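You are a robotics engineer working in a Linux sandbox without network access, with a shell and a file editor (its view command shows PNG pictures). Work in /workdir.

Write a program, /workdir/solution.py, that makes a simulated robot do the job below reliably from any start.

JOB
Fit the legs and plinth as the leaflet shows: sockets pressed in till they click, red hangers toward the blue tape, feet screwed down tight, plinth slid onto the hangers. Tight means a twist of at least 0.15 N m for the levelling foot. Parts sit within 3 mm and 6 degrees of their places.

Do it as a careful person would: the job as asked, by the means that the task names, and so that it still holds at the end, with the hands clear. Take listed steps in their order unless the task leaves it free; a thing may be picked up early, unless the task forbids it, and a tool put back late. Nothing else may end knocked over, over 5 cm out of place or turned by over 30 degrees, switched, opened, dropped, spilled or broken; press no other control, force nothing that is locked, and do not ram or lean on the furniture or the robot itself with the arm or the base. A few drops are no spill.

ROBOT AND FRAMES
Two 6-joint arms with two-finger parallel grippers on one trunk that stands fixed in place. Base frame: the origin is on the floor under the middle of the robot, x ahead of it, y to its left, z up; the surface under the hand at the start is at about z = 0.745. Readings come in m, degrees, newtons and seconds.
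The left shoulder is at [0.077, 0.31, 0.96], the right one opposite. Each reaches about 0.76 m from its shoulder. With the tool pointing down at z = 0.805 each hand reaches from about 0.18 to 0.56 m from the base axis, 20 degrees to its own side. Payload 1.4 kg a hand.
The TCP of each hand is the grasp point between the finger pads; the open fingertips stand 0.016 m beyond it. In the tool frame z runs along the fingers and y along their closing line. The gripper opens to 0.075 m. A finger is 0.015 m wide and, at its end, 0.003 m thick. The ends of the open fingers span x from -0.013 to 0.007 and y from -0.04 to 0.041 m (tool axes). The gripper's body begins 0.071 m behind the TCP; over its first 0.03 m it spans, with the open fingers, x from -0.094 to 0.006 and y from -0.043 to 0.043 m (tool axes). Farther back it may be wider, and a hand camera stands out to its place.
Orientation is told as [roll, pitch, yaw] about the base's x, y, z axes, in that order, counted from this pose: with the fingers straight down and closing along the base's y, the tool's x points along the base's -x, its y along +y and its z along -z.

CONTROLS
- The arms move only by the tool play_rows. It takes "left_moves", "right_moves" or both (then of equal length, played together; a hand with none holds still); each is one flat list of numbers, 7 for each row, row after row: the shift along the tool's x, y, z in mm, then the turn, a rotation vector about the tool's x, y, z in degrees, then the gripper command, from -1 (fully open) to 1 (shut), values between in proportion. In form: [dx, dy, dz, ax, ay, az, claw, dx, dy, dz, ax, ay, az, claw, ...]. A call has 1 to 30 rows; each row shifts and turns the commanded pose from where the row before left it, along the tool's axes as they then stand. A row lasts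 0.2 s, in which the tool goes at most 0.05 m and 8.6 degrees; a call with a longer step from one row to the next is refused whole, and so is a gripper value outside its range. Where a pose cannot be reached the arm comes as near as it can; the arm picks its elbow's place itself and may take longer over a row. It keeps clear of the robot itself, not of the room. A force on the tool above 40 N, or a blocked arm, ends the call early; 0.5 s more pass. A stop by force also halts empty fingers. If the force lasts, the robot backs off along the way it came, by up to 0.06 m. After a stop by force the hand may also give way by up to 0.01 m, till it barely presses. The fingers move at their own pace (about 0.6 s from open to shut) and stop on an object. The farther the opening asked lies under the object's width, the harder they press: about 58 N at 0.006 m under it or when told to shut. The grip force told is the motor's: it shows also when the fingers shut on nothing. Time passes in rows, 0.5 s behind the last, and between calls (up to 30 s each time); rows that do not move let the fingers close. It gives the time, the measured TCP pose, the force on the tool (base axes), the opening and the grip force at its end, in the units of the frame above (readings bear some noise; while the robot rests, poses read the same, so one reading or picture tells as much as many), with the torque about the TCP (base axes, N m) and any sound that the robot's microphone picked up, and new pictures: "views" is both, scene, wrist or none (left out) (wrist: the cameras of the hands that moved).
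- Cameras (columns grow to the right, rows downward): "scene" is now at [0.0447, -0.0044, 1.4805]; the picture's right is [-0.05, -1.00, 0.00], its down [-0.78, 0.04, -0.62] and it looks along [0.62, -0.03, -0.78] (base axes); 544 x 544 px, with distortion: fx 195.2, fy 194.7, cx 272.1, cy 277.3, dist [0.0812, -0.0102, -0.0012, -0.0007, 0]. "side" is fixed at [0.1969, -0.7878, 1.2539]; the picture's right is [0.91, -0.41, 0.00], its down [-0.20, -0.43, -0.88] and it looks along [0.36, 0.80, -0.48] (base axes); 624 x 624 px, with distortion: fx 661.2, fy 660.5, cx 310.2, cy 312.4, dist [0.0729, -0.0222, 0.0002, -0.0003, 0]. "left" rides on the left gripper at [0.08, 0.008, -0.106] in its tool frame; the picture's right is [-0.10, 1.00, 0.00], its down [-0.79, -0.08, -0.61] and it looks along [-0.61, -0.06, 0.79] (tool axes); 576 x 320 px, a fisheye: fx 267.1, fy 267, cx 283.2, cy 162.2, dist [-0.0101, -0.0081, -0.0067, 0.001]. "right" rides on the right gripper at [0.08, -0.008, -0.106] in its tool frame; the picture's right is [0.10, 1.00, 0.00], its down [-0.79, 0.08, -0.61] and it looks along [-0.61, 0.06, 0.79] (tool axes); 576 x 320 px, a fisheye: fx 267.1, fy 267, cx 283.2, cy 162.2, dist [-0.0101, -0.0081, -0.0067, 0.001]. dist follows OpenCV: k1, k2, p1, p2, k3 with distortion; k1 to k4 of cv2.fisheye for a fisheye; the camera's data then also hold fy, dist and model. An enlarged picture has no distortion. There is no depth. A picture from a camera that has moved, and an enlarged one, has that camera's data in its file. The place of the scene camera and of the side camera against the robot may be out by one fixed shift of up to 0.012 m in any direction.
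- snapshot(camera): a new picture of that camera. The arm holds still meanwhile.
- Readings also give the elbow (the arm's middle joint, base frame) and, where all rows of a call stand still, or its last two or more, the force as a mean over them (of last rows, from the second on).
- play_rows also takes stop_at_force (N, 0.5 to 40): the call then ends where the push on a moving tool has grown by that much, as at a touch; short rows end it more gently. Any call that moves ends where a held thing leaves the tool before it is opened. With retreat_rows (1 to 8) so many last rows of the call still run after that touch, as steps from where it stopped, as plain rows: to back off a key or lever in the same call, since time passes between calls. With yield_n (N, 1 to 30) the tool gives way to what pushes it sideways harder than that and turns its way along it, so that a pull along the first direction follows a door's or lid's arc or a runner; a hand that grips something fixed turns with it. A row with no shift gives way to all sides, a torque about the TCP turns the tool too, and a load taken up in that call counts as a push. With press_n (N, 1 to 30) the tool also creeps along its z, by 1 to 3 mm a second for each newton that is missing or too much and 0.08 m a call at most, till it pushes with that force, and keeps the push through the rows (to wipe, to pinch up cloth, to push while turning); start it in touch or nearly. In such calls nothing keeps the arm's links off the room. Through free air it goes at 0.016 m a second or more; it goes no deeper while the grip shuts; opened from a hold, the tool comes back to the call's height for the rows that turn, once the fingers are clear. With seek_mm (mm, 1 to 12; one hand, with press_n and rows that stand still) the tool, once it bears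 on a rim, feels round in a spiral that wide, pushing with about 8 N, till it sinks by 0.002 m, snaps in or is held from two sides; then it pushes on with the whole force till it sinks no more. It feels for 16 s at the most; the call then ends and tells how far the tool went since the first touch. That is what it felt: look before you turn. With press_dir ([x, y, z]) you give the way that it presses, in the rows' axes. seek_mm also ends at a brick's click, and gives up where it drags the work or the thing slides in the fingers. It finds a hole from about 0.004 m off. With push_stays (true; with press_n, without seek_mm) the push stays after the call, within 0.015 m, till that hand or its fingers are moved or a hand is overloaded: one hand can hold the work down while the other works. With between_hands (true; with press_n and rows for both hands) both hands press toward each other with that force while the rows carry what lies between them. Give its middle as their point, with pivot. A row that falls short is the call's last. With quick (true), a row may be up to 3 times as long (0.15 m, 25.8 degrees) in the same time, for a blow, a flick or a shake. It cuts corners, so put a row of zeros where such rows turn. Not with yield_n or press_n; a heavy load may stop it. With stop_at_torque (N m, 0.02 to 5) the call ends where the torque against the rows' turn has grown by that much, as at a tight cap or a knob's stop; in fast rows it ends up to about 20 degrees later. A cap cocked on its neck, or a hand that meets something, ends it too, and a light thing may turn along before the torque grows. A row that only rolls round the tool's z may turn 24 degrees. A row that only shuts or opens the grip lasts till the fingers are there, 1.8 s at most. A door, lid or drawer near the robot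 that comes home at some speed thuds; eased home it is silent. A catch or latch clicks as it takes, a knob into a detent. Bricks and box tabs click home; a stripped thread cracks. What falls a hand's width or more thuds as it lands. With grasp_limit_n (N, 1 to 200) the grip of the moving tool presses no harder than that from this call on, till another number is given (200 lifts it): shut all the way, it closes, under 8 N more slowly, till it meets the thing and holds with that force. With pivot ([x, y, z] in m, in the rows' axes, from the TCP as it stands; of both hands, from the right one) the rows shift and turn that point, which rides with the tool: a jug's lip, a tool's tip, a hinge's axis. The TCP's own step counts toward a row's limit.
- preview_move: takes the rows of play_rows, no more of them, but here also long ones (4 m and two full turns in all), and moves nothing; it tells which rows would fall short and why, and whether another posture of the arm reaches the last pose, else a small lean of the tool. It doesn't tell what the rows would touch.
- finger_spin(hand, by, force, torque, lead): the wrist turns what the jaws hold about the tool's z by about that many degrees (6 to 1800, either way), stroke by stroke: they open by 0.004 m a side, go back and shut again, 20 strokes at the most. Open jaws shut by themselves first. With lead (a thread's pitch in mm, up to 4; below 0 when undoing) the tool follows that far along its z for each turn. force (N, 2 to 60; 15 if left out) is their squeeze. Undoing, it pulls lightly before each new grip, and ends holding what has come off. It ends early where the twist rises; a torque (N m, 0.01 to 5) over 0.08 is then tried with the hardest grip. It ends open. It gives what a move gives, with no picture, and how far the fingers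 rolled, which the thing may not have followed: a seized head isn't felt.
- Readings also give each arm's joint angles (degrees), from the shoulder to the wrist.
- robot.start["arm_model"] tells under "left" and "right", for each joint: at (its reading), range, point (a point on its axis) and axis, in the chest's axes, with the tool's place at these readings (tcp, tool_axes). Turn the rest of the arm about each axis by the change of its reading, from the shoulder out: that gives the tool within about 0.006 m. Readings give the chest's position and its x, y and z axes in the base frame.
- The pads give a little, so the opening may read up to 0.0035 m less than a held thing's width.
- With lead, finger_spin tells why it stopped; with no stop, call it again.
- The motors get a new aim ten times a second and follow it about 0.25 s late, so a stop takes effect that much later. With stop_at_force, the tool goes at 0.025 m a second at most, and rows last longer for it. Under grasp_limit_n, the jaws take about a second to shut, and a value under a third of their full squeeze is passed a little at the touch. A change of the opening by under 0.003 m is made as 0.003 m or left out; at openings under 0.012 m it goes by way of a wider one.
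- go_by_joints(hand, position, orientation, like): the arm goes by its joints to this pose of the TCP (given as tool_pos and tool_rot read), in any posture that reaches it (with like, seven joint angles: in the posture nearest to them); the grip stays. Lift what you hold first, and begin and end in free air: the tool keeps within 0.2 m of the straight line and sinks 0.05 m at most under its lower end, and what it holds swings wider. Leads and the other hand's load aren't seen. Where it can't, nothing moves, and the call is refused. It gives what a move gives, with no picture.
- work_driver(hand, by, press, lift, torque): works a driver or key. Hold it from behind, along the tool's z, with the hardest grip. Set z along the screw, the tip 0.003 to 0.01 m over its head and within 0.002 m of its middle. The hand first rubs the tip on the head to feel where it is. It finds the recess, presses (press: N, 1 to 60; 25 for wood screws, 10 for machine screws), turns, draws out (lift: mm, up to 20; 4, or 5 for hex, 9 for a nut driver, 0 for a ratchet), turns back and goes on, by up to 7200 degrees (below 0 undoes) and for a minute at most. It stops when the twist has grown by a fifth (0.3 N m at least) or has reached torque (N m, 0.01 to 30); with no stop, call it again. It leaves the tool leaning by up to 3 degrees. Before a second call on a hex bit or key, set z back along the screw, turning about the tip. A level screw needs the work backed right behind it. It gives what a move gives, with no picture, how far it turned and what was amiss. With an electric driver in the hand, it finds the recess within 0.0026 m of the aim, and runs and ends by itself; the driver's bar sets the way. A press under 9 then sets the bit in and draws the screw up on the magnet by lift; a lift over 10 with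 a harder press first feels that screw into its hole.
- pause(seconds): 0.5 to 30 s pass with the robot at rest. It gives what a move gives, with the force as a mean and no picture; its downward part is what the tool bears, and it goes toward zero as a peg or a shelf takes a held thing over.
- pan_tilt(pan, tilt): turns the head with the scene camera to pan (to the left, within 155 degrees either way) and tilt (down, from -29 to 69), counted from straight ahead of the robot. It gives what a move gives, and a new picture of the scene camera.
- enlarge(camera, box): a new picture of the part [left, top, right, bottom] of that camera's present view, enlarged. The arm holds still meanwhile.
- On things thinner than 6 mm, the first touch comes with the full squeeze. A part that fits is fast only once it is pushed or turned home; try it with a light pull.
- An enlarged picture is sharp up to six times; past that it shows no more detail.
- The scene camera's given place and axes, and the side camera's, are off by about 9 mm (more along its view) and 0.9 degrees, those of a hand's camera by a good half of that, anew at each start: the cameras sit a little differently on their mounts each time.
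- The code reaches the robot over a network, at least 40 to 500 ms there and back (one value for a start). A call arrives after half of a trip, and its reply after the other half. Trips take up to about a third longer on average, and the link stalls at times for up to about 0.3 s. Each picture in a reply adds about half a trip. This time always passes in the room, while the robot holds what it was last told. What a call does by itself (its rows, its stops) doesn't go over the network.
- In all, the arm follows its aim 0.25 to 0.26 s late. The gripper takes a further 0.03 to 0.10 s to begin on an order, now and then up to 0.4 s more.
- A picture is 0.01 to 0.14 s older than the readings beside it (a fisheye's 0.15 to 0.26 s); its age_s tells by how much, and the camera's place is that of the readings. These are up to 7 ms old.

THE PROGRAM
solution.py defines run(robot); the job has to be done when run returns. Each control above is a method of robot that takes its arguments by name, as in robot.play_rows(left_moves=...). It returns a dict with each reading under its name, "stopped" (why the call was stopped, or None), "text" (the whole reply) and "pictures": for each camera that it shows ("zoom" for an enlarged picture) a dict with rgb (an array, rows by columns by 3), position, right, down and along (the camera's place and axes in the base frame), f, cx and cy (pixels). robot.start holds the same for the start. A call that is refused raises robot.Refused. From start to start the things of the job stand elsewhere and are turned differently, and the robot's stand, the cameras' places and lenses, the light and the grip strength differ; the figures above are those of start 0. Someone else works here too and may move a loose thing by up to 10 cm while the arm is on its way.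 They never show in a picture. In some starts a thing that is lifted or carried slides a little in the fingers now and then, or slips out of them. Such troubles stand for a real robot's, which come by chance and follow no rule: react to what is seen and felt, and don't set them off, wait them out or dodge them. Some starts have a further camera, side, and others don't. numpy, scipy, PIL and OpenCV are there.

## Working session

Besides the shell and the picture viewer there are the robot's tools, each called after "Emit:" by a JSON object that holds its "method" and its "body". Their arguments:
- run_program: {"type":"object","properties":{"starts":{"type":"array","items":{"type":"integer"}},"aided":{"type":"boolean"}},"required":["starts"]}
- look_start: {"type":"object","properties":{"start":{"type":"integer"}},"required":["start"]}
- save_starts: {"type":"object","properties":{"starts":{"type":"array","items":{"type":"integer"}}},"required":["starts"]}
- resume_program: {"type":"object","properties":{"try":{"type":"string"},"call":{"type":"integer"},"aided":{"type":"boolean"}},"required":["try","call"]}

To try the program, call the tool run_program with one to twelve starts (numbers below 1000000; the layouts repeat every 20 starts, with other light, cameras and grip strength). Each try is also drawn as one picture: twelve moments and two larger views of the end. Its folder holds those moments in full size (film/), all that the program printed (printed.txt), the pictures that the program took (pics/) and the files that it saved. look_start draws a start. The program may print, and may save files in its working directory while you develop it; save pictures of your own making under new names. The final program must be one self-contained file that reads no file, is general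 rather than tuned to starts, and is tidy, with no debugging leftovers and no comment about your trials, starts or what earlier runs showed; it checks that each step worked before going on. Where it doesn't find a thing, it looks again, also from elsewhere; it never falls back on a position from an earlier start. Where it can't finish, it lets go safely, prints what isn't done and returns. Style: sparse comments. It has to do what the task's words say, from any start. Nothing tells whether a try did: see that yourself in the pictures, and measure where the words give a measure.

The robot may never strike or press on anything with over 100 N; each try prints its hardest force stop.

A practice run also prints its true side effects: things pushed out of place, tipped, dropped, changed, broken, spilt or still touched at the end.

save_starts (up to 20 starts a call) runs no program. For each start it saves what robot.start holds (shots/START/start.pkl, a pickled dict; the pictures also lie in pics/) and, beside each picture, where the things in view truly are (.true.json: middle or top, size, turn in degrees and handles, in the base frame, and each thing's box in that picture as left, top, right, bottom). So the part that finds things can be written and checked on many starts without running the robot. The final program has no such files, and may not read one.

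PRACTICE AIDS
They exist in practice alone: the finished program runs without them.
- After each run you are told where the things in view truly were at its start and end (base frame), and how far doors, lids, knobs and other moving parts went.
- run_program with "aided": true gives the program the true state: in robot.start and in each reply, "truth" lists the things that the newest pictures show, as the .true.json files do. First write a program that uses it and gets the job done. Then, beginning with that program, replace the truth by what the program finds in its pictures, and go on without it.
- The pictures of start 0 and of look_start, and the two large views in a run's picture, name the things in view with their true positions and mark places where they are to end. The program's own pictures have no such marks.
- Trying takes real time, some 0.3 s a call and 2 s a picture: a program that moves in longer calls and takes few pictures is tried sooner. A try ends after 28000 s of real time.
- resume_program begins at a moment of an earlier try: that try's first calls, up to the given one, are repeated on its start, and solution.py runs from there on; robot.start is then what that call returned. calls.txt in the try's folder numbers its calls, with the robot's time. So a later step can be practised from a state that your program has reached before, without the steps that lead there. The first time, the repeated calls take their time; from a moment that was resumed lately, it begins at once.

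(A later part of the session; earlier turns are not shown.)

Emit:
{"method": "run_program", "body": {"starts": [141,181,127,147,143,152,144,149], "aided": true}}

```text
start 141: the program ran to its end; ended at 1251 s after 644 calls; force stops 0; side effects: legset foot0 is still touched; picture: runs/023_start141/film.png
truly, at the start (base frame, m): upturned unit floor middle [0.565, -0.04, 0.765], turned -90.0 degrees; square leg post middle [0.604, 0.152, 0.793], turned 105.0 degrees; square leg post middle [0.409, 0.194, 0.793], turned -72.0 degrees; square leg post middle [0.397, 0.306, 0.793], turned 64.0 degrees; square leg post middle [0.766, 0.306, 0.758], turned 11.0 degrees; plinth hanger middle [0.4, -0.037, 0.762], turned -148.0 degrees; plinth hanger middle [0.502, -0.317, 0.762], turned -176.0 degrees; short plinth middle [0.55, -0.421, 0.798], turned -180.0 degrees; knock in leg socket middle [0.648, 0.328, 0.772], turned 7.0 degrees; knock in leg socket middle [0.519, 0.39, 0.768], turned 86.0 degrees; knock in leg socket middle [0.468, 0.27, 0.772], turned 117.0 degrees; knock in leg socket middle [0.513, 0.17, 0.773], turned 117.0 degrees; levelling foot middle [0.415, -0.233, 0.768], turned -171.0 degrees; levelling foot middle [0.686, -0.348, 0.768], turned -9.0 degrees; levelling foot middle [0.568, -0.277, 0.769], turned 39.0 degrees; levelling foot middle [0.577, -0.366, 0.768], turned -14.0 degrees
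truly, at the end (base frame, m): upturned unit floor middle [0.482, 0.002, 0.765], turned -108.0 degrees; square leg post middle [0.436, 0.106, 0.817], turned -18.0 degrees; square leg post middle [0.557, 0.068, 0.817], turned -109.0 degrees; square leg post middle [0.505, -0.095, 0.817], turned -107.0 degrees; square leg post middle [0.383, -0.056, 0.818], turned 162.0 degrees; plinth hanger middle [0.512, -0.097, 0.808], turned -107.0 degrees; plinth hanger middle [0.564, 0.065, 0.808], turned -109.0 degrees; short plinth middle [0.55, -0.421, 0.798], turned -180.0 degrees; knock in leg socket middle [0.557, 0.068, 0.782], turned -18.0 degrees; knock in leg socket middle [0.436, 0.106, 0.782], turned -18.0 degrees; knock in leg socket middle [0.384, -0.056, 0.783], turned 162.0 degrees; knock in leg socket middle [0.505, -0.094, 0.782], turned 162.0 degrees; levelling foot middle [0.557, 0.068, 0.863], turned 68.0 degrees; levelling foot middle [0.686, -0.348, 0.768], turned -9.0 degrees; levelling foot middle [0.568, -0.277, 0.769], turned 39.0 degrees; levelling foot middle [0.577, -0.366, 0.768], turned -14.0 degrees

start 181: the program ran to its end; ended at 1254 s after 754 calls; force stops 0; side effects: legset foot0 is still touched; picture: runs/023_start181/film.png
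truly, at the start (base frame, m): upturned unit floor middle [0.565, -0.04, 0.765], turned -90.0 degrees; square leg post middle [0.604, 0.152, 0.793], turned 105.0 degrees; square leg post middle [0.409, 0.194, 0.793], turned -72.0 degrees; square leg post middle [0.397, 0.306, 0.793], turned 64.0 degrees; square leg post middle [0.766, 0.306, 0.758], turned 11.0 degrees; plinth hanger middle [0.4, -0.038, 0.762], turned -148.0 degrees; plinth hanger middle [0.502, -0.317, 0.762], turned -176.0 degrees; short plinth middle [0.55, -0.421, 0.798], turned 180.0 degrees; knock in leg socket middle [0.648, 0.328, 0.772], turned 7.0 degrees; knock in leg socket middle [0.519, 0.39, 0.768], turned 85.0 degrees; knock in leg socket middle [0.468, 0.27, 0.772], turned 117.0 degrees; knock in leg socket middle [0.513, 0.169, 0.773], turned 117.0 degrees; levelling foot middle [0.415, -0.233, 0.768], turned -171.0 degrees; levelling foot middle [0.686, -0.348, 0.768], turned -9.0 degrees; levelling foot middle [0.568, -0.277, 0.769], turned 39.0 degrees; levelling foot middle [0.577, -0.366, 0.768], turned -14.0 degrees
truly, at the end (base frame, m): upturned unit floor middle [0.486, -0.007, 0.765], turned -109.0 degrees; square leg post middle [0.443, 0.097, 0.817], turned 70.0 degrees; square leg post middle [0.507, -0.105, 0.817], turned -109.0 degrees; square leg post middle [0.563, 0.056, 0.817], turned 69.0 degrees; square leg post middle [0.386, -0.063, 0.817], turned -109.0 degrees; plinth hanger middle [0.514, -0.108, 0.808], turned -108.0 degrees; plinth hanger middle [0.57, 0.053, 0.808], turned -111.0 degrees; short plinth middle [0.55, -0.421, 0.798], turned 180.0 degrees; knock in leg socket middle [0.563, 0.056, 0.782], turned -19.0 degrees; knock in leg socket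 middle [0.443, 0.097, 0.782], turned -19.0 degrees; knock in leg socket middle [0.387, -0.063, 0.782], turned 71.0 degrees; knock in leg socket middle [0.507, -0.105, 0.782], turned -19.0 degrees; levelling foot middle [0.563, 0.056, 0.858], turned -113.0 degrees; levelling foot middle [0.686, -0.348, 0.768], turned -9.0 degrees; levelling foot middle [0.568, -0.277, 0.769], turned 39.0 degrees; levelling foot middle [0.577, -0.366, 0.768], turned -14.0 degrees

start 127: the program ran to its end; ended at 280 s after 173 calls; force stops 0; side effects: none; picture: runs/023_start127/film.png
truly, at the start (base frame, m): upturned unit floor middle [0.414, 0.109, 0.765], turned -91.0 degrees; square leg post middle [0.254, 0.204, 0.793], turned -71.0 degrees; square leg post middle [0.262, 0.293, 0.793], turned -14.0 degrees; square leg post middle [0.494, 0.293, 0.793], turned 62.0 degrees; square leg post middle [0.306, 0.592, 0.758], turned -6.0 degrees; plinth hanger middle [0.243, 0.0, 0.762], turned 137.0 degrees; plinth hanger middle [0.342, -0.161, 0.762], turned 79.0 degrees; short plinth middle [0.523, -0.302, 0.798], turned 25.0 degrees; knock in leg socket middle [0.498, 0.452, 0.772], turned 107.0 degrees; knock in leg socket middle [0.53, 0.367, 0.772], turned -144.0 degrees; knock in leg socket middle [0.244, 0.403, 0.768], turned -71.0 degrees; knock in leg socket middle [0.365, 0.541, 0.768], turned 168.0 degrees; levelling foot middle [0.215, -0.142, 0.767], turned -87.0 degrees; levelling foot middle [0.427, -0.143, 0.769], turned 68.0 degrees; levelling foot middle [0.566, -0.132, 0.759], turned 86.0 degrees; levelling foot middle [0.33, -0.305, 0.769], turned 96.0 degrees
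truly, at the end (base frame, m): upturned unit floor middle [0.414, 0.109, 0.765], turned -91.0 degrees; square leg post middle [0.254, 0.204, 0.793], turned -71.0 degrees; square leg post middle [0.262, 0.293, 0.793], turned -14.0 degrees; square leg post middle [0.494, 0.293, 0.793], turned 62.0 degrees; square leg post middle [0.306, 0.592, 0.758], turned -6.0 degrees; plinth hanger middle [0.243, 0.0, 0.762], turned 137.0 degrees; plinth hanger middle [0.342, -0.161, 0.762], turned 79.0 degrees; short plinth middle [0.447, -0.43, 0.757], turned 0.0 degrees; knock in leg socket middle [0.498, 0.452, 0.772], turned 107.0 degrees; knock in leg socket middle [0.53, 0.367, 0.772], turned -144.0 degrees; knock in leg socket middle [0.244, 0.403, 0.768], turned -71.0 degrees; knock in leg socket middle [0.438, 0.572, 0.763], turned 155.0 degrees; levelling foot middle [0.215, -0.142, 0.767], turned -87.0 degrees; levelling foot middle [0.427, -0.143, 0.769], turned 68.0 degrees; levelling foot middle [0.566, -0.132, 0.759], turned 86.0 degrees; levelling foot middle [0.33, -0.305, 0.769], turned 96.0 degrees
Not done: 4 x socket, 4 x post, 2 x hanger, 4 x foot, 1 x plinth

start 147: the program ran to its end; ended at 433 s after 210 calls; force stops 0; side effects: none; picture: runs/023_start147/film.png
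truly, at the start (base frame, m): upturned unit floor middle [0.414, 0.109, 0.765], turned -91.0 degrees; square leg post middle [0.254, 0.204, 0.793], turned -71.0 degrees; square leg post middle [0.262, 0.293, 0.793], turned -14.0 degrees; square leg post middle [0.494, 0.293, 0.793], turned 62.0 degrees; square leg post middle [0.306, 0.592, 0.758], turned -6.0 degrees; plinth hanger middle [0.243, 0.0, 0.762], turned 137.0 degrees; plinth hanger middle [0.342, -0.161, 0.762], turned 79.0 degrees; short plinth middle [0.523, -0.302, 0.798], turned 25.0 degrees; knock in leg socket middle [0.498, 0.452, 0.772], turned 107.0 degrees; knock in leg socket middle [0.53, 0.367, 0.772], turned -144.0 degrees; knock in leg socket middle [0.244, 0.403, 0.768], turned -71.0 degrees; knock in leg socket middle [0.365, 0.541, 0.768], turned 168.0 degrees; levelling foot middle [0.215, -0.142, 0.767], turned -87.0 degrees; levelling foot middle [0.427, -0.143, 0.769], turned 68.0 degrees; levelling foot middle [0.566, -0.132, 0.759], turned 86.0 degrees; levelling foot middle [0.33, -0.305, 0.769], turned 96.0 degrees
truly, at the end (base frame, m): upturned unit floor middle [0.414, 0.109, 0.765], turned -91.0 degrees; square leg post middle [0.254, 0.204, 0.793], turned -71.0 degrees; square leg post middle [0.262, 0.293, 0.793], turned -14.0 degrees; square leg post middle [0.507, 0.316, 0.785], turned 70.0 degrees; square leg post middle [0.306, 0.592, 0.758], turned -6.0 degrees; plinth hanger middle [0.243, 0.0, 0.762], turned 137.0 degrees; plinth hanger middle [0.342, -0.161, 0.762], turned 79.0 degrees; short plinth middle [0.485, 0.607, 0.757], turned -23.0 degrees; knock in leg socket middle [0.498, 0.452, 0.772], turned 107.0 degrees; knock in leg socket middle [0.53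, 0.367, 0.772], turned -143.0 degrees; knock in leg socket middle [0.244, 0.403, 0.768], turned -71.0 degrees; knock in leg socket middle [0.364, 0.537, 0.768], turned 168.0 degrees; levelling foot middle [0.215, -0.142, 0.767], turned -87.0 degrees; levelling foot middle [0.427, -0.143, 0.769], turned 68.0 degrees; levelling foot middle [0.567, -0.131, 0.759], turned 84.0 degrees; levelling foot middle [0.33, -0.305, 0.769], turned 96.0 degrees
Not done: 4 x socket, 4 x post, 2 x hanger, 4 x foot, 1 x plinth

start 143: the program ran to its end; ended at 635 s after 352 calls; force stops 1, the hardest at 40 N; side effects: none; picture: runs/023_start143/film.png
truly, at the start (base frame, m): upturned unit floor middle [0.408, 0.012, 0.765], turned -90.0 degrees; square leg post middle [0.45, 0.293, 0.793], turned 175.0 degrees; square leg post middle [0.272, 0.409, 0.793], turned -164.0 degrees; square leg post middle [0.264, 0.225, 0.793], turned -134.0 degrees; square leg post middle [0.243, 0.017, 0.793], turned 135.0 degrees; plinth hanger middle [0.235, -0.301, 0.761], turned -116.0 degrees; plinth hanger middle [0.345, -0.258, 0.762], turned 157.0 degrees; short plinth middle [0.431, -0.337, 0.798], turned 6.0 degrees; knock in leg socket middle [0.552, 0.385, 0.768], turned 136.0 degrees; knock in leg socket middle [0.366, 0.349, 0.772], turned 25.0 degrees; knock in leg socket middle [0.454, 0.392, 0.772], turned -93.0 degrees; knock in leg socket middle [0.281, 0.333, 0.772], turned 164.0 degrees; levelling foot middle [0.543, -0.162, 0.768], turned -170.0 degrees; levelling foot middle [0.496, -0.268, 0.769], turned -90.0 degrees; levelling foot middle [0.348, -0.168, 0.768], turned 14.0 degrees; levelling foot middle [0.416, -0.268, 0.769], turned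 -90.0 degrees
truly, at the end (base frame, m): upturned unit floor middle [0.412, -0.011, 0.765], turned -89.0 degrees; square leg post middle [0.45, 0.271, 0.793], turned 176.0 degrees; square leg post middle [0.271, 0.384, 0.793], turned -163.0 degrees; square leg post middle [0.265, 0.2, 0.793], turned -133.0 degrees; square leg post middle [0.247, -0.007, 0.793], turned 136.0 degrees; plinth hanger middle [0.234, -0.319, 0.759], turned -139.0 degrees; plinth hanger middle [0.353, -0.281, 0.762], turned 157.0 degrees; short plinth middle [0.397, -0.481, 0.757], turned -171.0 degrees; knock in leg socket middle [0.551, 0.375, 0.768], turned 153.0 degrees; knock in leg socket middle [0.365, 0.326, 0.772], turned 26.0 degrees; knock in leg socket middle [0.453, 0.37, 0.772], turned -92.0 degrees; knock in leg socket middle [0.281, 0.308, 0.772], turned 165.0 degrees; levelling foot middle [0.549, -0.183, 0.768], turned -169.0 degrees; levelling foot middle [0.503, -0.289, 0.769], turned -89.0 degrees; levelling foot middle [0.354, -0.191, 0.768], turned 15.0 degrees; levelling foot middle [0.423, -0.291, 0.769], turned -89.0 degrees
Not done: 4 x socket, 4 x post, 2 x hanger, 4 x foot, 1 x plinth

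start 152: the program ran to its end; ended at 559 s after 298 calls; force stops 0; side effects: none; picture: runs/023_start152/film.png
truly, at the start (base frame, m): upturned unit floor middle [0.475, 0.012, 0.765], turned -91.0 degrees; square leg post middle [0.286, 0.25, 0.784], turned -92.0 degrees; square leg post middle [0.339, 0.321, 0.793], turned -165.0 degrees; square leg post middle [0.306, -0.033, 0.793], turned -43.0 degrees; square leg post middle [0.333, 0.207, 0.793], turned 89.0 degrees; plinth hanger middle [0.297, -0.25, 0.761], turned 66.0 degrees; plinth hanger middle [0.34, -0.354, 0.762], turned -152.0 degrees; short plinth middle [0.58, -0.412, 0.798], turned 19.0 degrees; knock in leg socket middle [0.321, 0.435, 0.768], turned -144.0 degrees; knock in leg socket middle [0.558, 0.226, 0.773], turned -91.0 degrees; knock in leg socket middle [0.436, 0.342, 0.773], turned -154.0 degrees; knock in leg socket middle [0.468, 0.227, 0.773], turned -91.0 degrees; levelling foot middle [0.558, -0.19, 0.769], turned -91.0 degrees; levelling foot middle [0.6, -0.281, 0.768], turned -136.0 degrees; levelling foot middle [0.478, -0.189, 0.769], turned -91.0 degrees; levelling foot middle [0.44, -0.269, 0.769], turned 81.0 degrees
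truly, at the end (base frame, m): upturned unit floor middle [0.475, 0.012, 0.765], turned -91.0 degrees; square leg post middle [0.286, 0.25, 0.784], turned -92.0 degrees; square leg post middle [0.339, 0.321, 0.793], turned -165.0 degrees; square leg post middle [0.306, -0.033, 0.793], turned -43.0 degrees; square leg post middle [0.333, 0.207, 0.793], turned 89.0 degrees; plinth hanger middle [0.297, -0.25, 0.761], turned 66.0 degrees; plinth hanger middle [0.402, -0.201, 0.762], turned 78.0 degrees; short plinth middle [0.417, -0.441, 0.764], turned -28.0 degrees; knock in leg socket middle [0.321, 0.435, 0.768], turned -144.0 degrees; knock in leg socket middle [0.558, 0.226, 0.773], turned -91.0 degrees; knock in leg socket middle [0.436, 0.342, 0.773], turned -154.0 degrees; knock in leg socket middle [0.468, 0.227, 0.773], turned -91.0 degrees; levelling foot middle [0.558, -0.19, 0.769], turned -91.0 degrees; levelling foot middle [0.6, -0.281, 0.768], turned -136.0 degrees; levelling foot middle [0.478, -0.189, 0.769], turned -91.0 degrees; levelling foot middle [0.44, -0.269, 0.769], turned 81.0 degrees

start 144: the program ran to its end; ended at 372 s after 159 calls; force stops 0; side effects: none; picture: runs/023_start144/film.png
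truly, at the start (base frame, m): upturned unit floor middle [0.433, 0.06, 0.765], turned -13.0 degrees; square leg post middle [0.52, 0.25, 0.793], turned -122.0 degrees; square leg post middle [0.39, 0.463, 0.793], turned 22.0 degrees; square leg post middle [0.303, 0.383, 0.793], turned 21.0 degrees; square leg post middle [0.574, 0.24, 0.793], turned 12.0 degrees; plinth hanger middle [0.318, -0.133, 0.762], turned -77.0 degrees; plinth hanger middle [0.363, -0.255, 0.762], turned -28.0 degrees; short plinth middle [0.45, -0.321, 0.798], turned -180.0 degrees; knock in leg socket middle [0.588, 0.313, 0.772], turned 38.0 degrees; knock in leg socket middle [0.46, 0.483, 0.768], turned -98.0 degrees; knock in leg socket middle [0.545, 0.418, 0.772], turned 21.0 degrees; knock in leg socket middle [0.455, 0.275, 0.773], turned -90.0 degrees; levelling foot middle [0.55, -0.14, 0.769], turned -90.0 degrees; levelling foot middle [0.552, -0.256, 0.769], turned 145.0 degrees; levelling foot middle [0.46, -0.164, 0.769], turned -48.0 degrees; levelling foot middle [0.448, -0.267, 0.768], turned -173.0 degrees
truly, at the end (base frame, m): upturned unit floor middle [0.433, 0.06, 0.765], turned -13.0 degrees; square leg post middle [0.52, 0.25, 0.793], turned -122.0 degrees; square leg post middle [0.39, 0.463, 0.793], turned 22.0 degrees; square leg post middle [0.303, 0.383, 0.793], turned 21.0 degrees; square leg post middle [0.574, 0.24, 0.793], turned 12.0 degrees; plinth hanger middle [0.318, -0.133, 0.762], turned -78.0 degrees; plinth hanger middle [0.363, -0.255, 0.762], turned -28.0 degrees; short plinth middle [0.414, -0.377, 0.764], turned 180.0 degrees; knock in leg socket middle [0.588, 0.313, 0.772], turned 38.0 degrees; knock in leg socket middle [0.46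, 0.483, 0.768], turned -98.0 degrees; knock in leg socket middle [0.545, 0.418, 0.772], turned 21.0 degrees; knock in leg socket middle [0.455, 0.275, 0.773], turned -90.0 degrees; levelling foot middle [0.55, -0.14, 0.769], turned -90.0 degrees; levelling foot middle [0.552, -0.256, 0.769], turned 145.0 degrees; levelling foot middle [0.366, -0.178, 0.768], turned -44.0 degrees; levelling foot middle [0.448, -0.267, 0.768], turned -173.0 degrees
solution.py:1107: RuntimeWarning: Mean of empty slice.
  return mask[patch][free[patch]].mean() * min(1, 2.5 * free[patch].mean()) * (1 - (mask & free)[window][band].mean())
  ret = ret.dtype.type(ret / rcount)
Not done: 4 x socket, 4 x post, 2 x hanger, 4 x foot, 1 x plinth

start 149: the program ran to its end; ended at 946 s after 553 calls; force stops 0; side effects: none; picture: runs/023_start149/film.png
truly, at the start (base frame, m): upturned unit floor middle [0.413, 0.097, 0.765], turned -90.0 degrees; square leg post middle [0.367, 0.577, 0.758], turned 66.0 degrees; square leg post middle [0.355, 0.402, 0.793], turned -179.0 degrees; square leg post middle [0.302, 0.479, 0.793], turned -95.0 degrees; square leg post middle [0.418, 0.378, 0.793], turned -64.0 degrees; plinth hanger middle [0.261, -0.099, 0.762], turned -61.0 degrees; plinth hanger middle [0.352, -0.234, 0.762], turned 88.0 degrees; short plinth middle [0.4, -0.284, 0.798], turned -180.0 degrees; knock in leg socket middle [0.243, 0.351, 0.768], turned 110.0 degrees; knock in leg socket middle [0.527, 0.286, 0.772], turned 46.0 degrees; knock in leg socket middle [0.56, 0.413, 0.768], turned -6.0 degrees; knock in leg socket middle [0.446, 0.502, 0.772], turned -92.0 degrees; levelling foot middle [0.566, -0.165, 0.759], turned -136.0 degrees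; levelling foot middle [0.467, -0.161, 0.769], turned 1.0 degrees; levelling foot middle [0.357, -0.144, 0.768], turned -14.0 degrees; levelling foot middle [0.289, -0.177, 0.768], turned -100.0 degrees
truly, at the end (base frame, m): upturned unit floor middle [0.424, 0.057, 0.765], turned -88.0 degrees; square leg post middle [0.367, 0.577, 0.758], turned 66.0 degrees; square leg post middle [0.358, 0.36, 0.793], turned -177.0 degrees; square leg post middle [0.302, 0.436, 0.793], turned -93.0 degrees; square leg post middle [0.42, 0.338, 0.793], turned -62.0 degrees; plinth hanger middle [0.276, -0.144, 0.762], turned -60.0 degrees; plinth hanger middle [0.371, -0.276, 0.762], turned 90.0 degrees; short plinth middle [0.398, -0.413, 0.757], turned -176.0 degrees; knock in leg socket middle [0.243, 0.349, 0.768], turned 106.0 degrees; knock in leg socket middle [0.532, 0.248, 0.772], turned 48.0 degrees; knock in leg socket middle [0.559, 0.397, 0.768], turned 19.0 degrees; knock in leg socket middle [0.446, 0.463, 0.772], turned -90.0 degrees; levelling foot middle [0.578, -0.167, 0.759], turned -133.0 degrees; levelling foot middle [0.484, -0.201, 0.769], turned 3.0 degrees; levelling foot middle [0.374, -0.186, 0.768], turned -12.0 degrees; levelling foot middle [0.307, -0.221, 0.768], turned -98.0 degrees
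solution.py:1107: RuntimeWarning: Mean of empty slice.
  return mask[patch][free[patch]].mean() * min(1, 2.5 * free[patch].mean()) * (1 - (mask & free)[window][band].mean())
  ret = ret.dtype.type(ret / rcount)
Not done: 4 x socket, 4 x post, 2 x hanger, 4 x foot, 1 x plinth
```

```bash
cd /workdir; for s in 127 147 144 152; do echo == $s; grep -v 'calibrate\|fingers\|errors\|MORE\|  take\|still' runs/023_start$s/log.txt | sed 's/array//g; s/np.float64//g' | cut -c1-175 | tail -n +3; done
```

```text
== 127
[51 80] HIDE foot [ 0.56 -0.12  0.74]
[76 149] REFOUND 0 [('foot', ([-1.22, -2.65,  0.33, -0.47, -0.32,  0.01]))]
[87 157]     #13 SURVEY board [0.41 0.11] -90.31 1.0 missing [0, 0, 0, 0, 0] []
[87 157] MOVE right plinth 12.63 False [ 0.52 -0.3   0.75] [ 0.47 -0.37  0.74] 6.39 7.5
[90 168]     #14 locate plinth 0.96/307 [-4.2 -1.   1.7 -0.1 -1.6  0.3]
[99 177]     #15 in hand 0.99/119 [-1.2 -0.9  1.6 -0.6  0.9 -0.2]
[103 183]   put down [-3.24 -1.23 -3.47 -0.01  0.32  0.32]
[107 187]    TRUTH released [(([ 476., -371.,  789.]), 0, 30.0)]
[107 187] MOVE right plinth 8.89 False [ 0.47 -0.37  0.74] [ 0.44 -0.37  0.74] 7.22 7.5
[109 188]     #16 locate plinth 0.95/307 [-2.1 -0.6 -5.5 -0.5 -0.4  0.4]
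[117 197]     #17 in hand 0.93/122 [ 0.7  0.1 -0.2  0.1 -0.4 -0.1]
[121 203]   put down [-0.81 -1.19 -4.41 -0.22 -0.01 -0.11]
[125 206]    TRUTH released [(([ 452., -370.,  789.]), 0, 0.0)]
[128 212]    TRUTH parked [(([ 452., -370.,  789.]), 0, 0.0)]
[131 218]     #18 locate plinth 0.95/299 [ 2.1 -0.6 -5.6 -0.6  0.4  0.2]
[142 232] DROPPED 1
[153 237]     #19 SURVEY board [0.41 0.11] -90.32 1.0 missing [0, 0, 0, 0, 0] []
[154 237]    TRUTH dropped [(([ 447., -430.,  757.]), 90, 0.0)]
[154 237] SCOOP right 6.02 [-0.    0.01  0.1 ] [ 0.44 -0.42  0.76] [-0.    1.    0.03]
[157 250]     #20 locate plinth 0.99/165 [  4.9 -10.9   0.2  -3.   -0.5   0.8]
[158 250]    TRUTH after [(([ 447., -430.,  757.]), 90, 0.0)]
[158 250] MOVE right plinth 40.67 False [ 0.45 -0.47  0.77] [ 0.47 -0.33  0.74] 46.58 45.0
[160 254]     #21 locate plinth 0.98/229 [  -4.7   -2.   -17.5    0.4 -179.1    4.9]
[161 254]    TRUTH after [(([ 447., -430.,  757.]), 90, 0.0)]
[161 254] SCOOP right 7.45 [-0.    0.01  0.1 ] [ 0.44 -0.43  0.75] [ 0.01  1.   -0.03]
[163 261]     #22 locate plinth 0.99/152 [ 4.3  1.4  2.  -0.  -0.5  1.5]
[164 261]    TRUTH after [(([ 447., -430.,  757.]), 90, 0.0)]
[164 261] MOVE right plinth 40.67 False [ 0.45 -0.47  0.77] [ 0.47 -0.33  0.74] 46.58 45.0
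[166 266]     #23 locate plinth 0.97/229 [  -4.5   -1.6  -17.7    0.4 -179.4    5. ]
[167 266]    TRUTH after [(([ 447., -430.,  757.]), 90, 0.0)]
[167 266] SCOOP right 7.3 [-0.    0.01  0.1 ] [ 0.44 -0.43  0.76] [ 0.01  1.   -0.03]
[169 273]     #24 locate plinth 1.00/152 [ 4.7  1.3  1.8  0.1 -0.5  1.4]
[170 273]    TRUTH after [(([ 447., -430.,  757.]), 90, 0.0)]
[170 273] MOVE right plinth 40.67 False [ 0.45 -0.47  0.77] [ 0.47 -0.33  0.74] 46.59 45.0
[172 278]     #25 locate plinth 0.99/228 [  -4.9   -1.6  -18.     0.1 -179.2    5. ]
[173 278]    TRUTH after [(([ 447., -430.,  757.]), 90, 0.0)]
[173 278] FAILED
[173 278] END real 443.47 cpu 67.27
== 147
[51 86] HIDE foot [ 0.32 -0.3   0.75]
[78 157] REFOUND 0 [('foot', ([-8.98, -1.1 , -0.21, -0.6 , -0.32, -0.  ]))]
[89 164]     #13 SURVEY board [0.4  0.11] -90.23 1.0 missing [0, 0, 0, 0, 0] []
[89 164] MOVE right plinth 7.93 False [ 0.52 -0.3   0.75] [ 0.38 -0.22  0.75] 13.98 15.0
[92 175]     #14 locate plinth 0.97/388 [-5.2  0.1  1.8 -0.1 -1.3  0.1]
[101 187]     #15 in hand 0.95/169 [-1.7 -0.5  2.2 -0.2  1.  -0. ]
[105 193]   put down [-2.5   0.1  -4.07 -0.11  0.5   0.03]
[109 197]    TRUTH released [(([ 388., -219.,  798.]), 0, 0.0)]
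[109 197] MOVE left plinth 20.74 False [ 0.38 -0.22  0.75] [0.47 0.59 0.74] 37.0 37.5
[115 214]     #16 locate plinth 0.94/305 [ 4.6 -1.5  3.6 -0.8 -1.6  0. ]
[121 223]   detour 30.57 7
[125 241]     #17 in hand 0.94/126 [-4.2  2.3 -3.7  1.9  3.2 -0.3]
[129 248]   put down [ 1.04 -1.72 -1.52 -0.41 -0.82  0.16]
[133 252]    TRUTH released [(([488., 588., 789.]), 0, -30.0)]
[137 263]    TRUTH parked [(([488., 588., 789.]), 0, -30.0)]
[137 263] NO DROP SPOT 1 1
[137 263] MOVE left plinth 13.19 False [0.47 0.58 0.74] [0.47 0.58 0.74] 23.42 22.5
[140 271]     #18 locate plinth 0.98/230 [-1.2  2.2  2.7  0.7  1.6  0. ]
[149 283]     #19 in hand 0.82/104 [ 2.   0.3  1.   0.1 -1.5  0.2]
[153 289]   put down [-0.56  0.36 -0.16  0.17  0.14 -0.08]
[157 293]    TRUTH released [(([487., 589., 789.]), 0, -1.0)]
[157 293] MOVE left plinth 24.77 False [0.47 0.58 0.74] [ 0.38 -0.22  0.75] 59.86 60.0
[159 297]     #20 locate plinth 0.99/243 [ 2.1 -0.1 -1.1  0.1 -0.3 -0.2]
[164 305]   detour 21.33 6
[167 319]     #21 in hand 1.00/113 [ 1.1  0.1  1.2  0.1 -0.4 -0. ]
[171 325]   put down [ 0.42 -2.1   3.59 -0.15 -0.02 -0.14]
[175 330]    TRUTH released [(([ 386., -222.,  798.]), 0, -1.0)]
[178 338]    TRUTH parked [(([ 386., -222.,  798.]), 0, -1.0)]
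[182 350]     #22 locate plinth 0.99/251 [-0.7 -2.1  5.3 -0.5  0.2 -0.2]
[189 359]   detour 11.87 0
[193 384]       ! ['left hand out of reach, approached as far as the arm can: row 1 (row 1: joint 4 at its end (1 is at the shoulder); short by 0.005 m and 1.0 degrees)']
[196 388]       ! ['left hand out of reach, approached as far as the arm can: row 2 (row 2: joint 4 at its end (1 is at the shoulder); short by 0.01 m and 0.0 degrees)']
[197 389] DROPPED -1
[209 400]     #23 SURVEY board [0.4  0.11] -90.15 1.0 missing [0, 0, 0, 0, 0] [('plinth', 'any way', 0.72), ('socket', 'any way', 0.6)]
[210 400]    TRUTH dropped [(([485., 607., 757.]), 90, -23.0)]
[210 400] NO ROUTE
[210 400] FAILED
[210 400] END real 671.21 cpu 91.52
== 144
[51 94] HIDE plinth [ 0.43 -0.33  0.76]
[79 209] REFOUND 1 []
[90 220]     #13 SURVEY board [0.42 0.05] -13.86 1.0 missing [0, 0, 0, 0, 0] [('plinth', 'any way', 0.75), ('socket', 'any way', 0.74), ('post', 'any way', 0.75), ('socket', '
[90 220] MOVE right plinth 12.09 False [ 0.43 -0.33  0.76] [ 0.34 -0.4   0.74] 1.83 0.0
[93 257]     #14 locate plinth 0.90/198 [ 0.9 -1.7 -3.5 -0.4 -0.8  0.8]
[100 266]     #15 in hand 1.00/40 [ 1.   0.  -0.   0.  -0.7 -0.2]
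[104 272]   put down [ 2.01 -0.42 -2.86  0.19  0.11  0.07]
[108 276]    TRUTH released [(([ 357., -391.,  789.]), 0, -180.0)]
[108 276] MOVE right plinth 11.56 False [ 0.34 -0.4   0.74] [ 0.34 -0.43  0.74] 14.89 15.0
[110 278]     #16 locate plinth 0.97/239 [-4.9  0.  -0.3 -0.4  1.8  0. ]
[117 286]     #17 in hand 0.98/61 [ 2.5 -0.2 -1.8  0.  -2.  -0.1]
[120 290]   put down [-1.09 -1.27 -3.05 -0.39  0.09 -0.07]
[124 294]    TRUTH released [(([ 356., -423.,  789.]), 0, -180.0)]
[127 299]    TRUTH parked [(([ 356., -423.,  789.]), 0, -180.0)]
[130 308]     #18 locate plinth 0.90/253 [ 1.  -1.3 -1.2 -0.2  0.4 -0. ]
[140 321] DROPPED 1
[151 326]     #19 SURVEY board [0.42 0.05] -13.86 0.99 missing [0, 0, 0, 0, 0] [('socket', 'any way', 0.75), ('post', 'any way', 0.75), ('post', 'any way', 0.75), ('socket', '
[152 326]    TRUTH dropped [(([ 414., -377.,  764.]), 71, 180.0)]
[152 326] SCOOP right 4.33 [-0.    0.01  0.1 ] [ 0.4  -0.39  0.76] [0.01 0.96 0.27]
[155 364]     #20 locate plinth 1.00/155 [ 7.6 -2.2 -3.   1.9  0.1  0.1]
[156 364]    TRUTH after [(([ 414., -377.,  764.]), 71, 180.0)]
[156 364] MOVE right plinth 37.47 False [ 0.4  -0.44  0.76] [ 0.34 -0.44  0.74] 35.22 37.5
[158 369]     #21 locate plinth 0.94/132 [  5.   18.4 137.3 -65.6  85.  -37.7]
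[159 369]    TRUTH after [(([ 414., -377.,  764.]), 71, 180.0)]
[159 369] NO ROUTE
[159 369] FAILED
[159 369] END real 716.85 cpu 273.5
== 152
[50 93] HIDE post [0.34 0.21 0.75]
[78 177] REFOUND 1 [('post', ([ -24.03, -240.57,    0.33,   -0.03,   -2.75,  -40.21]))]
[91 186]     #13 SURVEY board [0.48 0.01] -90.93 1.0 missing [0, 0, 0, 0, 0] [('post', 'any way', 0.75)]
[91 186] MOVE right plinth 14.27 False [ 0.58 -0.42  0.75] [ 0.33 -0.47  0.74] 21.34 22.5
[94 206]     #14 locate plinth 0.99/337 [-3.3 -2.4  7.1  0.2 -1.   0.1]
[103 220]     #15 in hand 0.97/207 [ 2.3 -0.1  1.7  0.2 -1.2  0.1]
[107 227]   put down [ 1.59 -1.01 -0.6  -0.06 -0.28  0.04]
[111 231]    TRUTH released [(([ 331., -466.,  789.]), 0, 0.0)]
[111 231] MOVE right plinth 7.84 False [ 0.33 -0.47  0.74] [ 0.33 -0.47  0.74] 15.29 15.0
[113 234]     #16 locate plinth 0.97/326 [ 1.4 -0.3 -3.3 -0.7  0.   0.1]
[121 246]     #17 in hand 1.00/124 [-0.8 -0.   2.3  0.1  0.4 -0.1]
[125 253]   put down [ 0.49 -0.35 -0.88  0.06 -0.26 -0.25]
[129 257]    TRUTH released [(([ 330., -464.,  789.]), 0, -30.0)]
[132 263]    TRUTH parked [(([ 330., -464.,  789.]), 0, -30.0)]
[132 263] NO DROP SPOT 1 0
[132 263] MOVE right plinth 17.03 False [ 0.33 -0.47  0.74] [ 0.54 -0.47  0.74] 7.31 7.5
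[135 272]     #18 locate plinth 0.93/257 [-1.2  0.2 -1.4 -0.8  0.3  0.1]
[143 285]       ! play_rows None stopped in row 6 (right hand): the held thing left the tool; the commanded pose is now the measured one
[144 287] TROUBLE the part has slipped out
[145 287]    TRUTH trouble [(([ 331., -541.,  757.]), 90, -31.0)]
[161 298]     #19 SURVEY board [0.48 0.01] -90.93 1.0 missing [0, 0, 0, 0, 0] [('post', 'any way', 0.74)]
[161 298] SCOOP right 7.54 [0.02 0.01 0.1 ] [ 0.33 -0.54  0.76] [0.53 0.85 0.01]
[164 319]     #20 locate plinth 1.00/159 [ -2.2 -12.4   0.8  -2.1  -0.1   0.5]
[165 319]    TRUTH after [(([ 331., -541.,  757.]), 90, -31.0)]
[165 319] SCOOP right 7.56 [-0.    0.01  0.1 ] [ 0.33 -0.55  0.76] [ 0.52  0.85 -0.02]
[167 322]     #21 locate plinth 0.99/155 [ 1.6 -0.8  0.5  0.  -0.  -0.2]
[170 330]   under [ 6.39  2.54  1.99 -0.19 -0.72  1.08]
[172 336]   scooped [-1.06 -2.25 -1.62 -0.42  0.27  0.07] 15.7
[175 346]     #22 in hand 0.88/106 [-2.9  0.3  9.5  1.   1.7  0.2]
[179 353]   put down [ 1.59 -1.81  6.68 -0.93 -0.27  0.19]
[183 358]    TRUTH after [(([ 325., -462.,  789.]), 180, -30.0)]
[196 364]     #23 SURVEY board [0.48 0.01] -90.93 1.0 missing [0, 0, 0, 0, 0] [('post', 'any way', 0.73), ('plinth', 'any way', 0.63)]
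[196 364] MOVE right plinth 7.22 False [ 0.32 -0.47  0.75] [ 0.33 -0.44  0.74] 7.34 7.5
[199 392]     #24 locate plinth 0.83/173 [-7.5 -7.8 -2.4 -2.2  0.4 -0.4]
[207 404]     #25 in hand 0.85/123 [-6.9  0.  -5.1  0.1  5.4  0.2]
[211 411]   put down [ 1.44 -0.78  2.03  0.07 -0.27  0.32]
[215 415]    TRUTH released [(([ 331., -426.,  789.]), 180, 0.0)]
[218 421]    TRUTH parked [(([ 331., -426.,  789.]), 180, 0.0)]
[221 428]     #26 locate plinth 0.92/212 [  -3.1   15.9   18.1   -1.3    0.2 -179.9]
[221 428] MOVE right plinth 4.46 False [ 0.33 -0.42  0.76] [ 0.33 -0.43  0.74] 8.58 7.5
[223 433]     #27 locate plinth 0.87/312 [  0.7  -0.  -18.6  -0.6  -1.   -0.5]
[224 433]    TRUTH released [(([ 331., -426.,  789.]), 180, 0.0)]
[224 433] MOVE right plinth 12.31 False [ 0.33 -0.42  0.74] [ 0.54 -0.47  0.74] 22.41 22.5
[226 438]     #28 locate plinth 0.95/201 [5.5 2.6 1.3 1.7 2.1 0.1]
[233 450]     #29 in hand 0.87/123 [ -2.7  -0.9 -23.3  -0.8   1.5   0.3]
[237 458]   put down [ 2.08  1.32 -0.5   0.45 -0.64  0.08]
[241 462]    TRUTH released [(([ 532., -470.,  789.]), 180, 30.0)]
[244 469]    TRUTH parked [(([ 532., -470.,  789.]), 180, 30.0)]
[244 469] NO DROP SPOT 1 1
[244 469] MOVE right plinth 16.26 False [ 0.54 -0.47  0.74] [ 0.39 -0.43  0.74] 15.78 15.0
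[247 479]     #30 locate plinth 0.88/260 [-8.9 -5.7  7.1 -1.1  2.4 -0.1]
[256 492]     #31 in hand 0.95/127 [ 3.  -0.2 -4.5  0.1 -2.3 -0.2]
[260 499]   put down [ 1.2  -2.53 -0.43 -0.36 -0.24 -0.22]
[264 504]    TRUTH released [(([ 392., -438.,  789.]), 180, 0.0)]
[264 504] MOVE right plinth 15.73 False [ 0.39 -0.43  0.74] [ 0.33 -0.46  0.74] 7.75 7.5
[266 506]     #32 locate plinth 0.90/251 [ 0.2  0.3 -1.6 -0.3 -0.   0.4]
[275 519]     #33 in hand 0.85/95 [-0.6 -0.4  3.   0.   0.3 -0. ]
[279 526]   put down [-2.04 -0.07  1.52 -0.08 -0.39 -0.  ]
[283 530]    TRUTH released [(([ 329., -464.,  789.]), 180, -30.0)]
[286 536]    TRUTH parked [(([ 329., -464.,  789.]), 180, -30.0)]
[289 543]     #34 locate plinth 0.81/294 [-0.   0.2  5.8 -0.   0.5  0. ]
[297 558]       ! play_rows None stopped in row 6 (right hand): the held thing left the tool; the commanded pose is now the measured one
[298 559] Traceback (most recent call last):
  File "solution.py", line 2406, in run
    try: _run(r)
         ~~~~^^^
  File "solution.py", line 2362, in run
    job.work()
    ~~~~~~~~^^
  File "solution.py", line 2482, in _work15
    U=raised(m.goal,.015)@rot('x',17*side);job.travel(lifted(job.arm,raised(U,.02)@inv(job.H)));job.glide(U@inv(job.H));job.held=None;job.arm.grip(.075)
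                                           ~~~~~~~~~~^^^^^^^^^^^^^^^^^^^^^^^^^^^^^^^^^^^^^^^^^^
  File "solution.py", line 1620, in travel
    self.go([arm.aim(T) for T in self.plan.way(arm, arm.pose, goal, self.outline(), self.plan.bulk(self.held))])
    ~~~~~~~^^^^^^^^^^^^^^^^^^^^^^^^^^^^^^^^^^^^^^^^^^^^^^^^^^^^^^^^^^^^^^^^^^^^^^^^^^^^^^^^^^^^^^^^^^^^^^^^^^^^^
  File "solution.py", line 1602, in go
    raise Trouble("the part has slipped out")
<run_path>.Trouble: the part has slipped out

[298 559] END real 745.84 cpu 97.67
```

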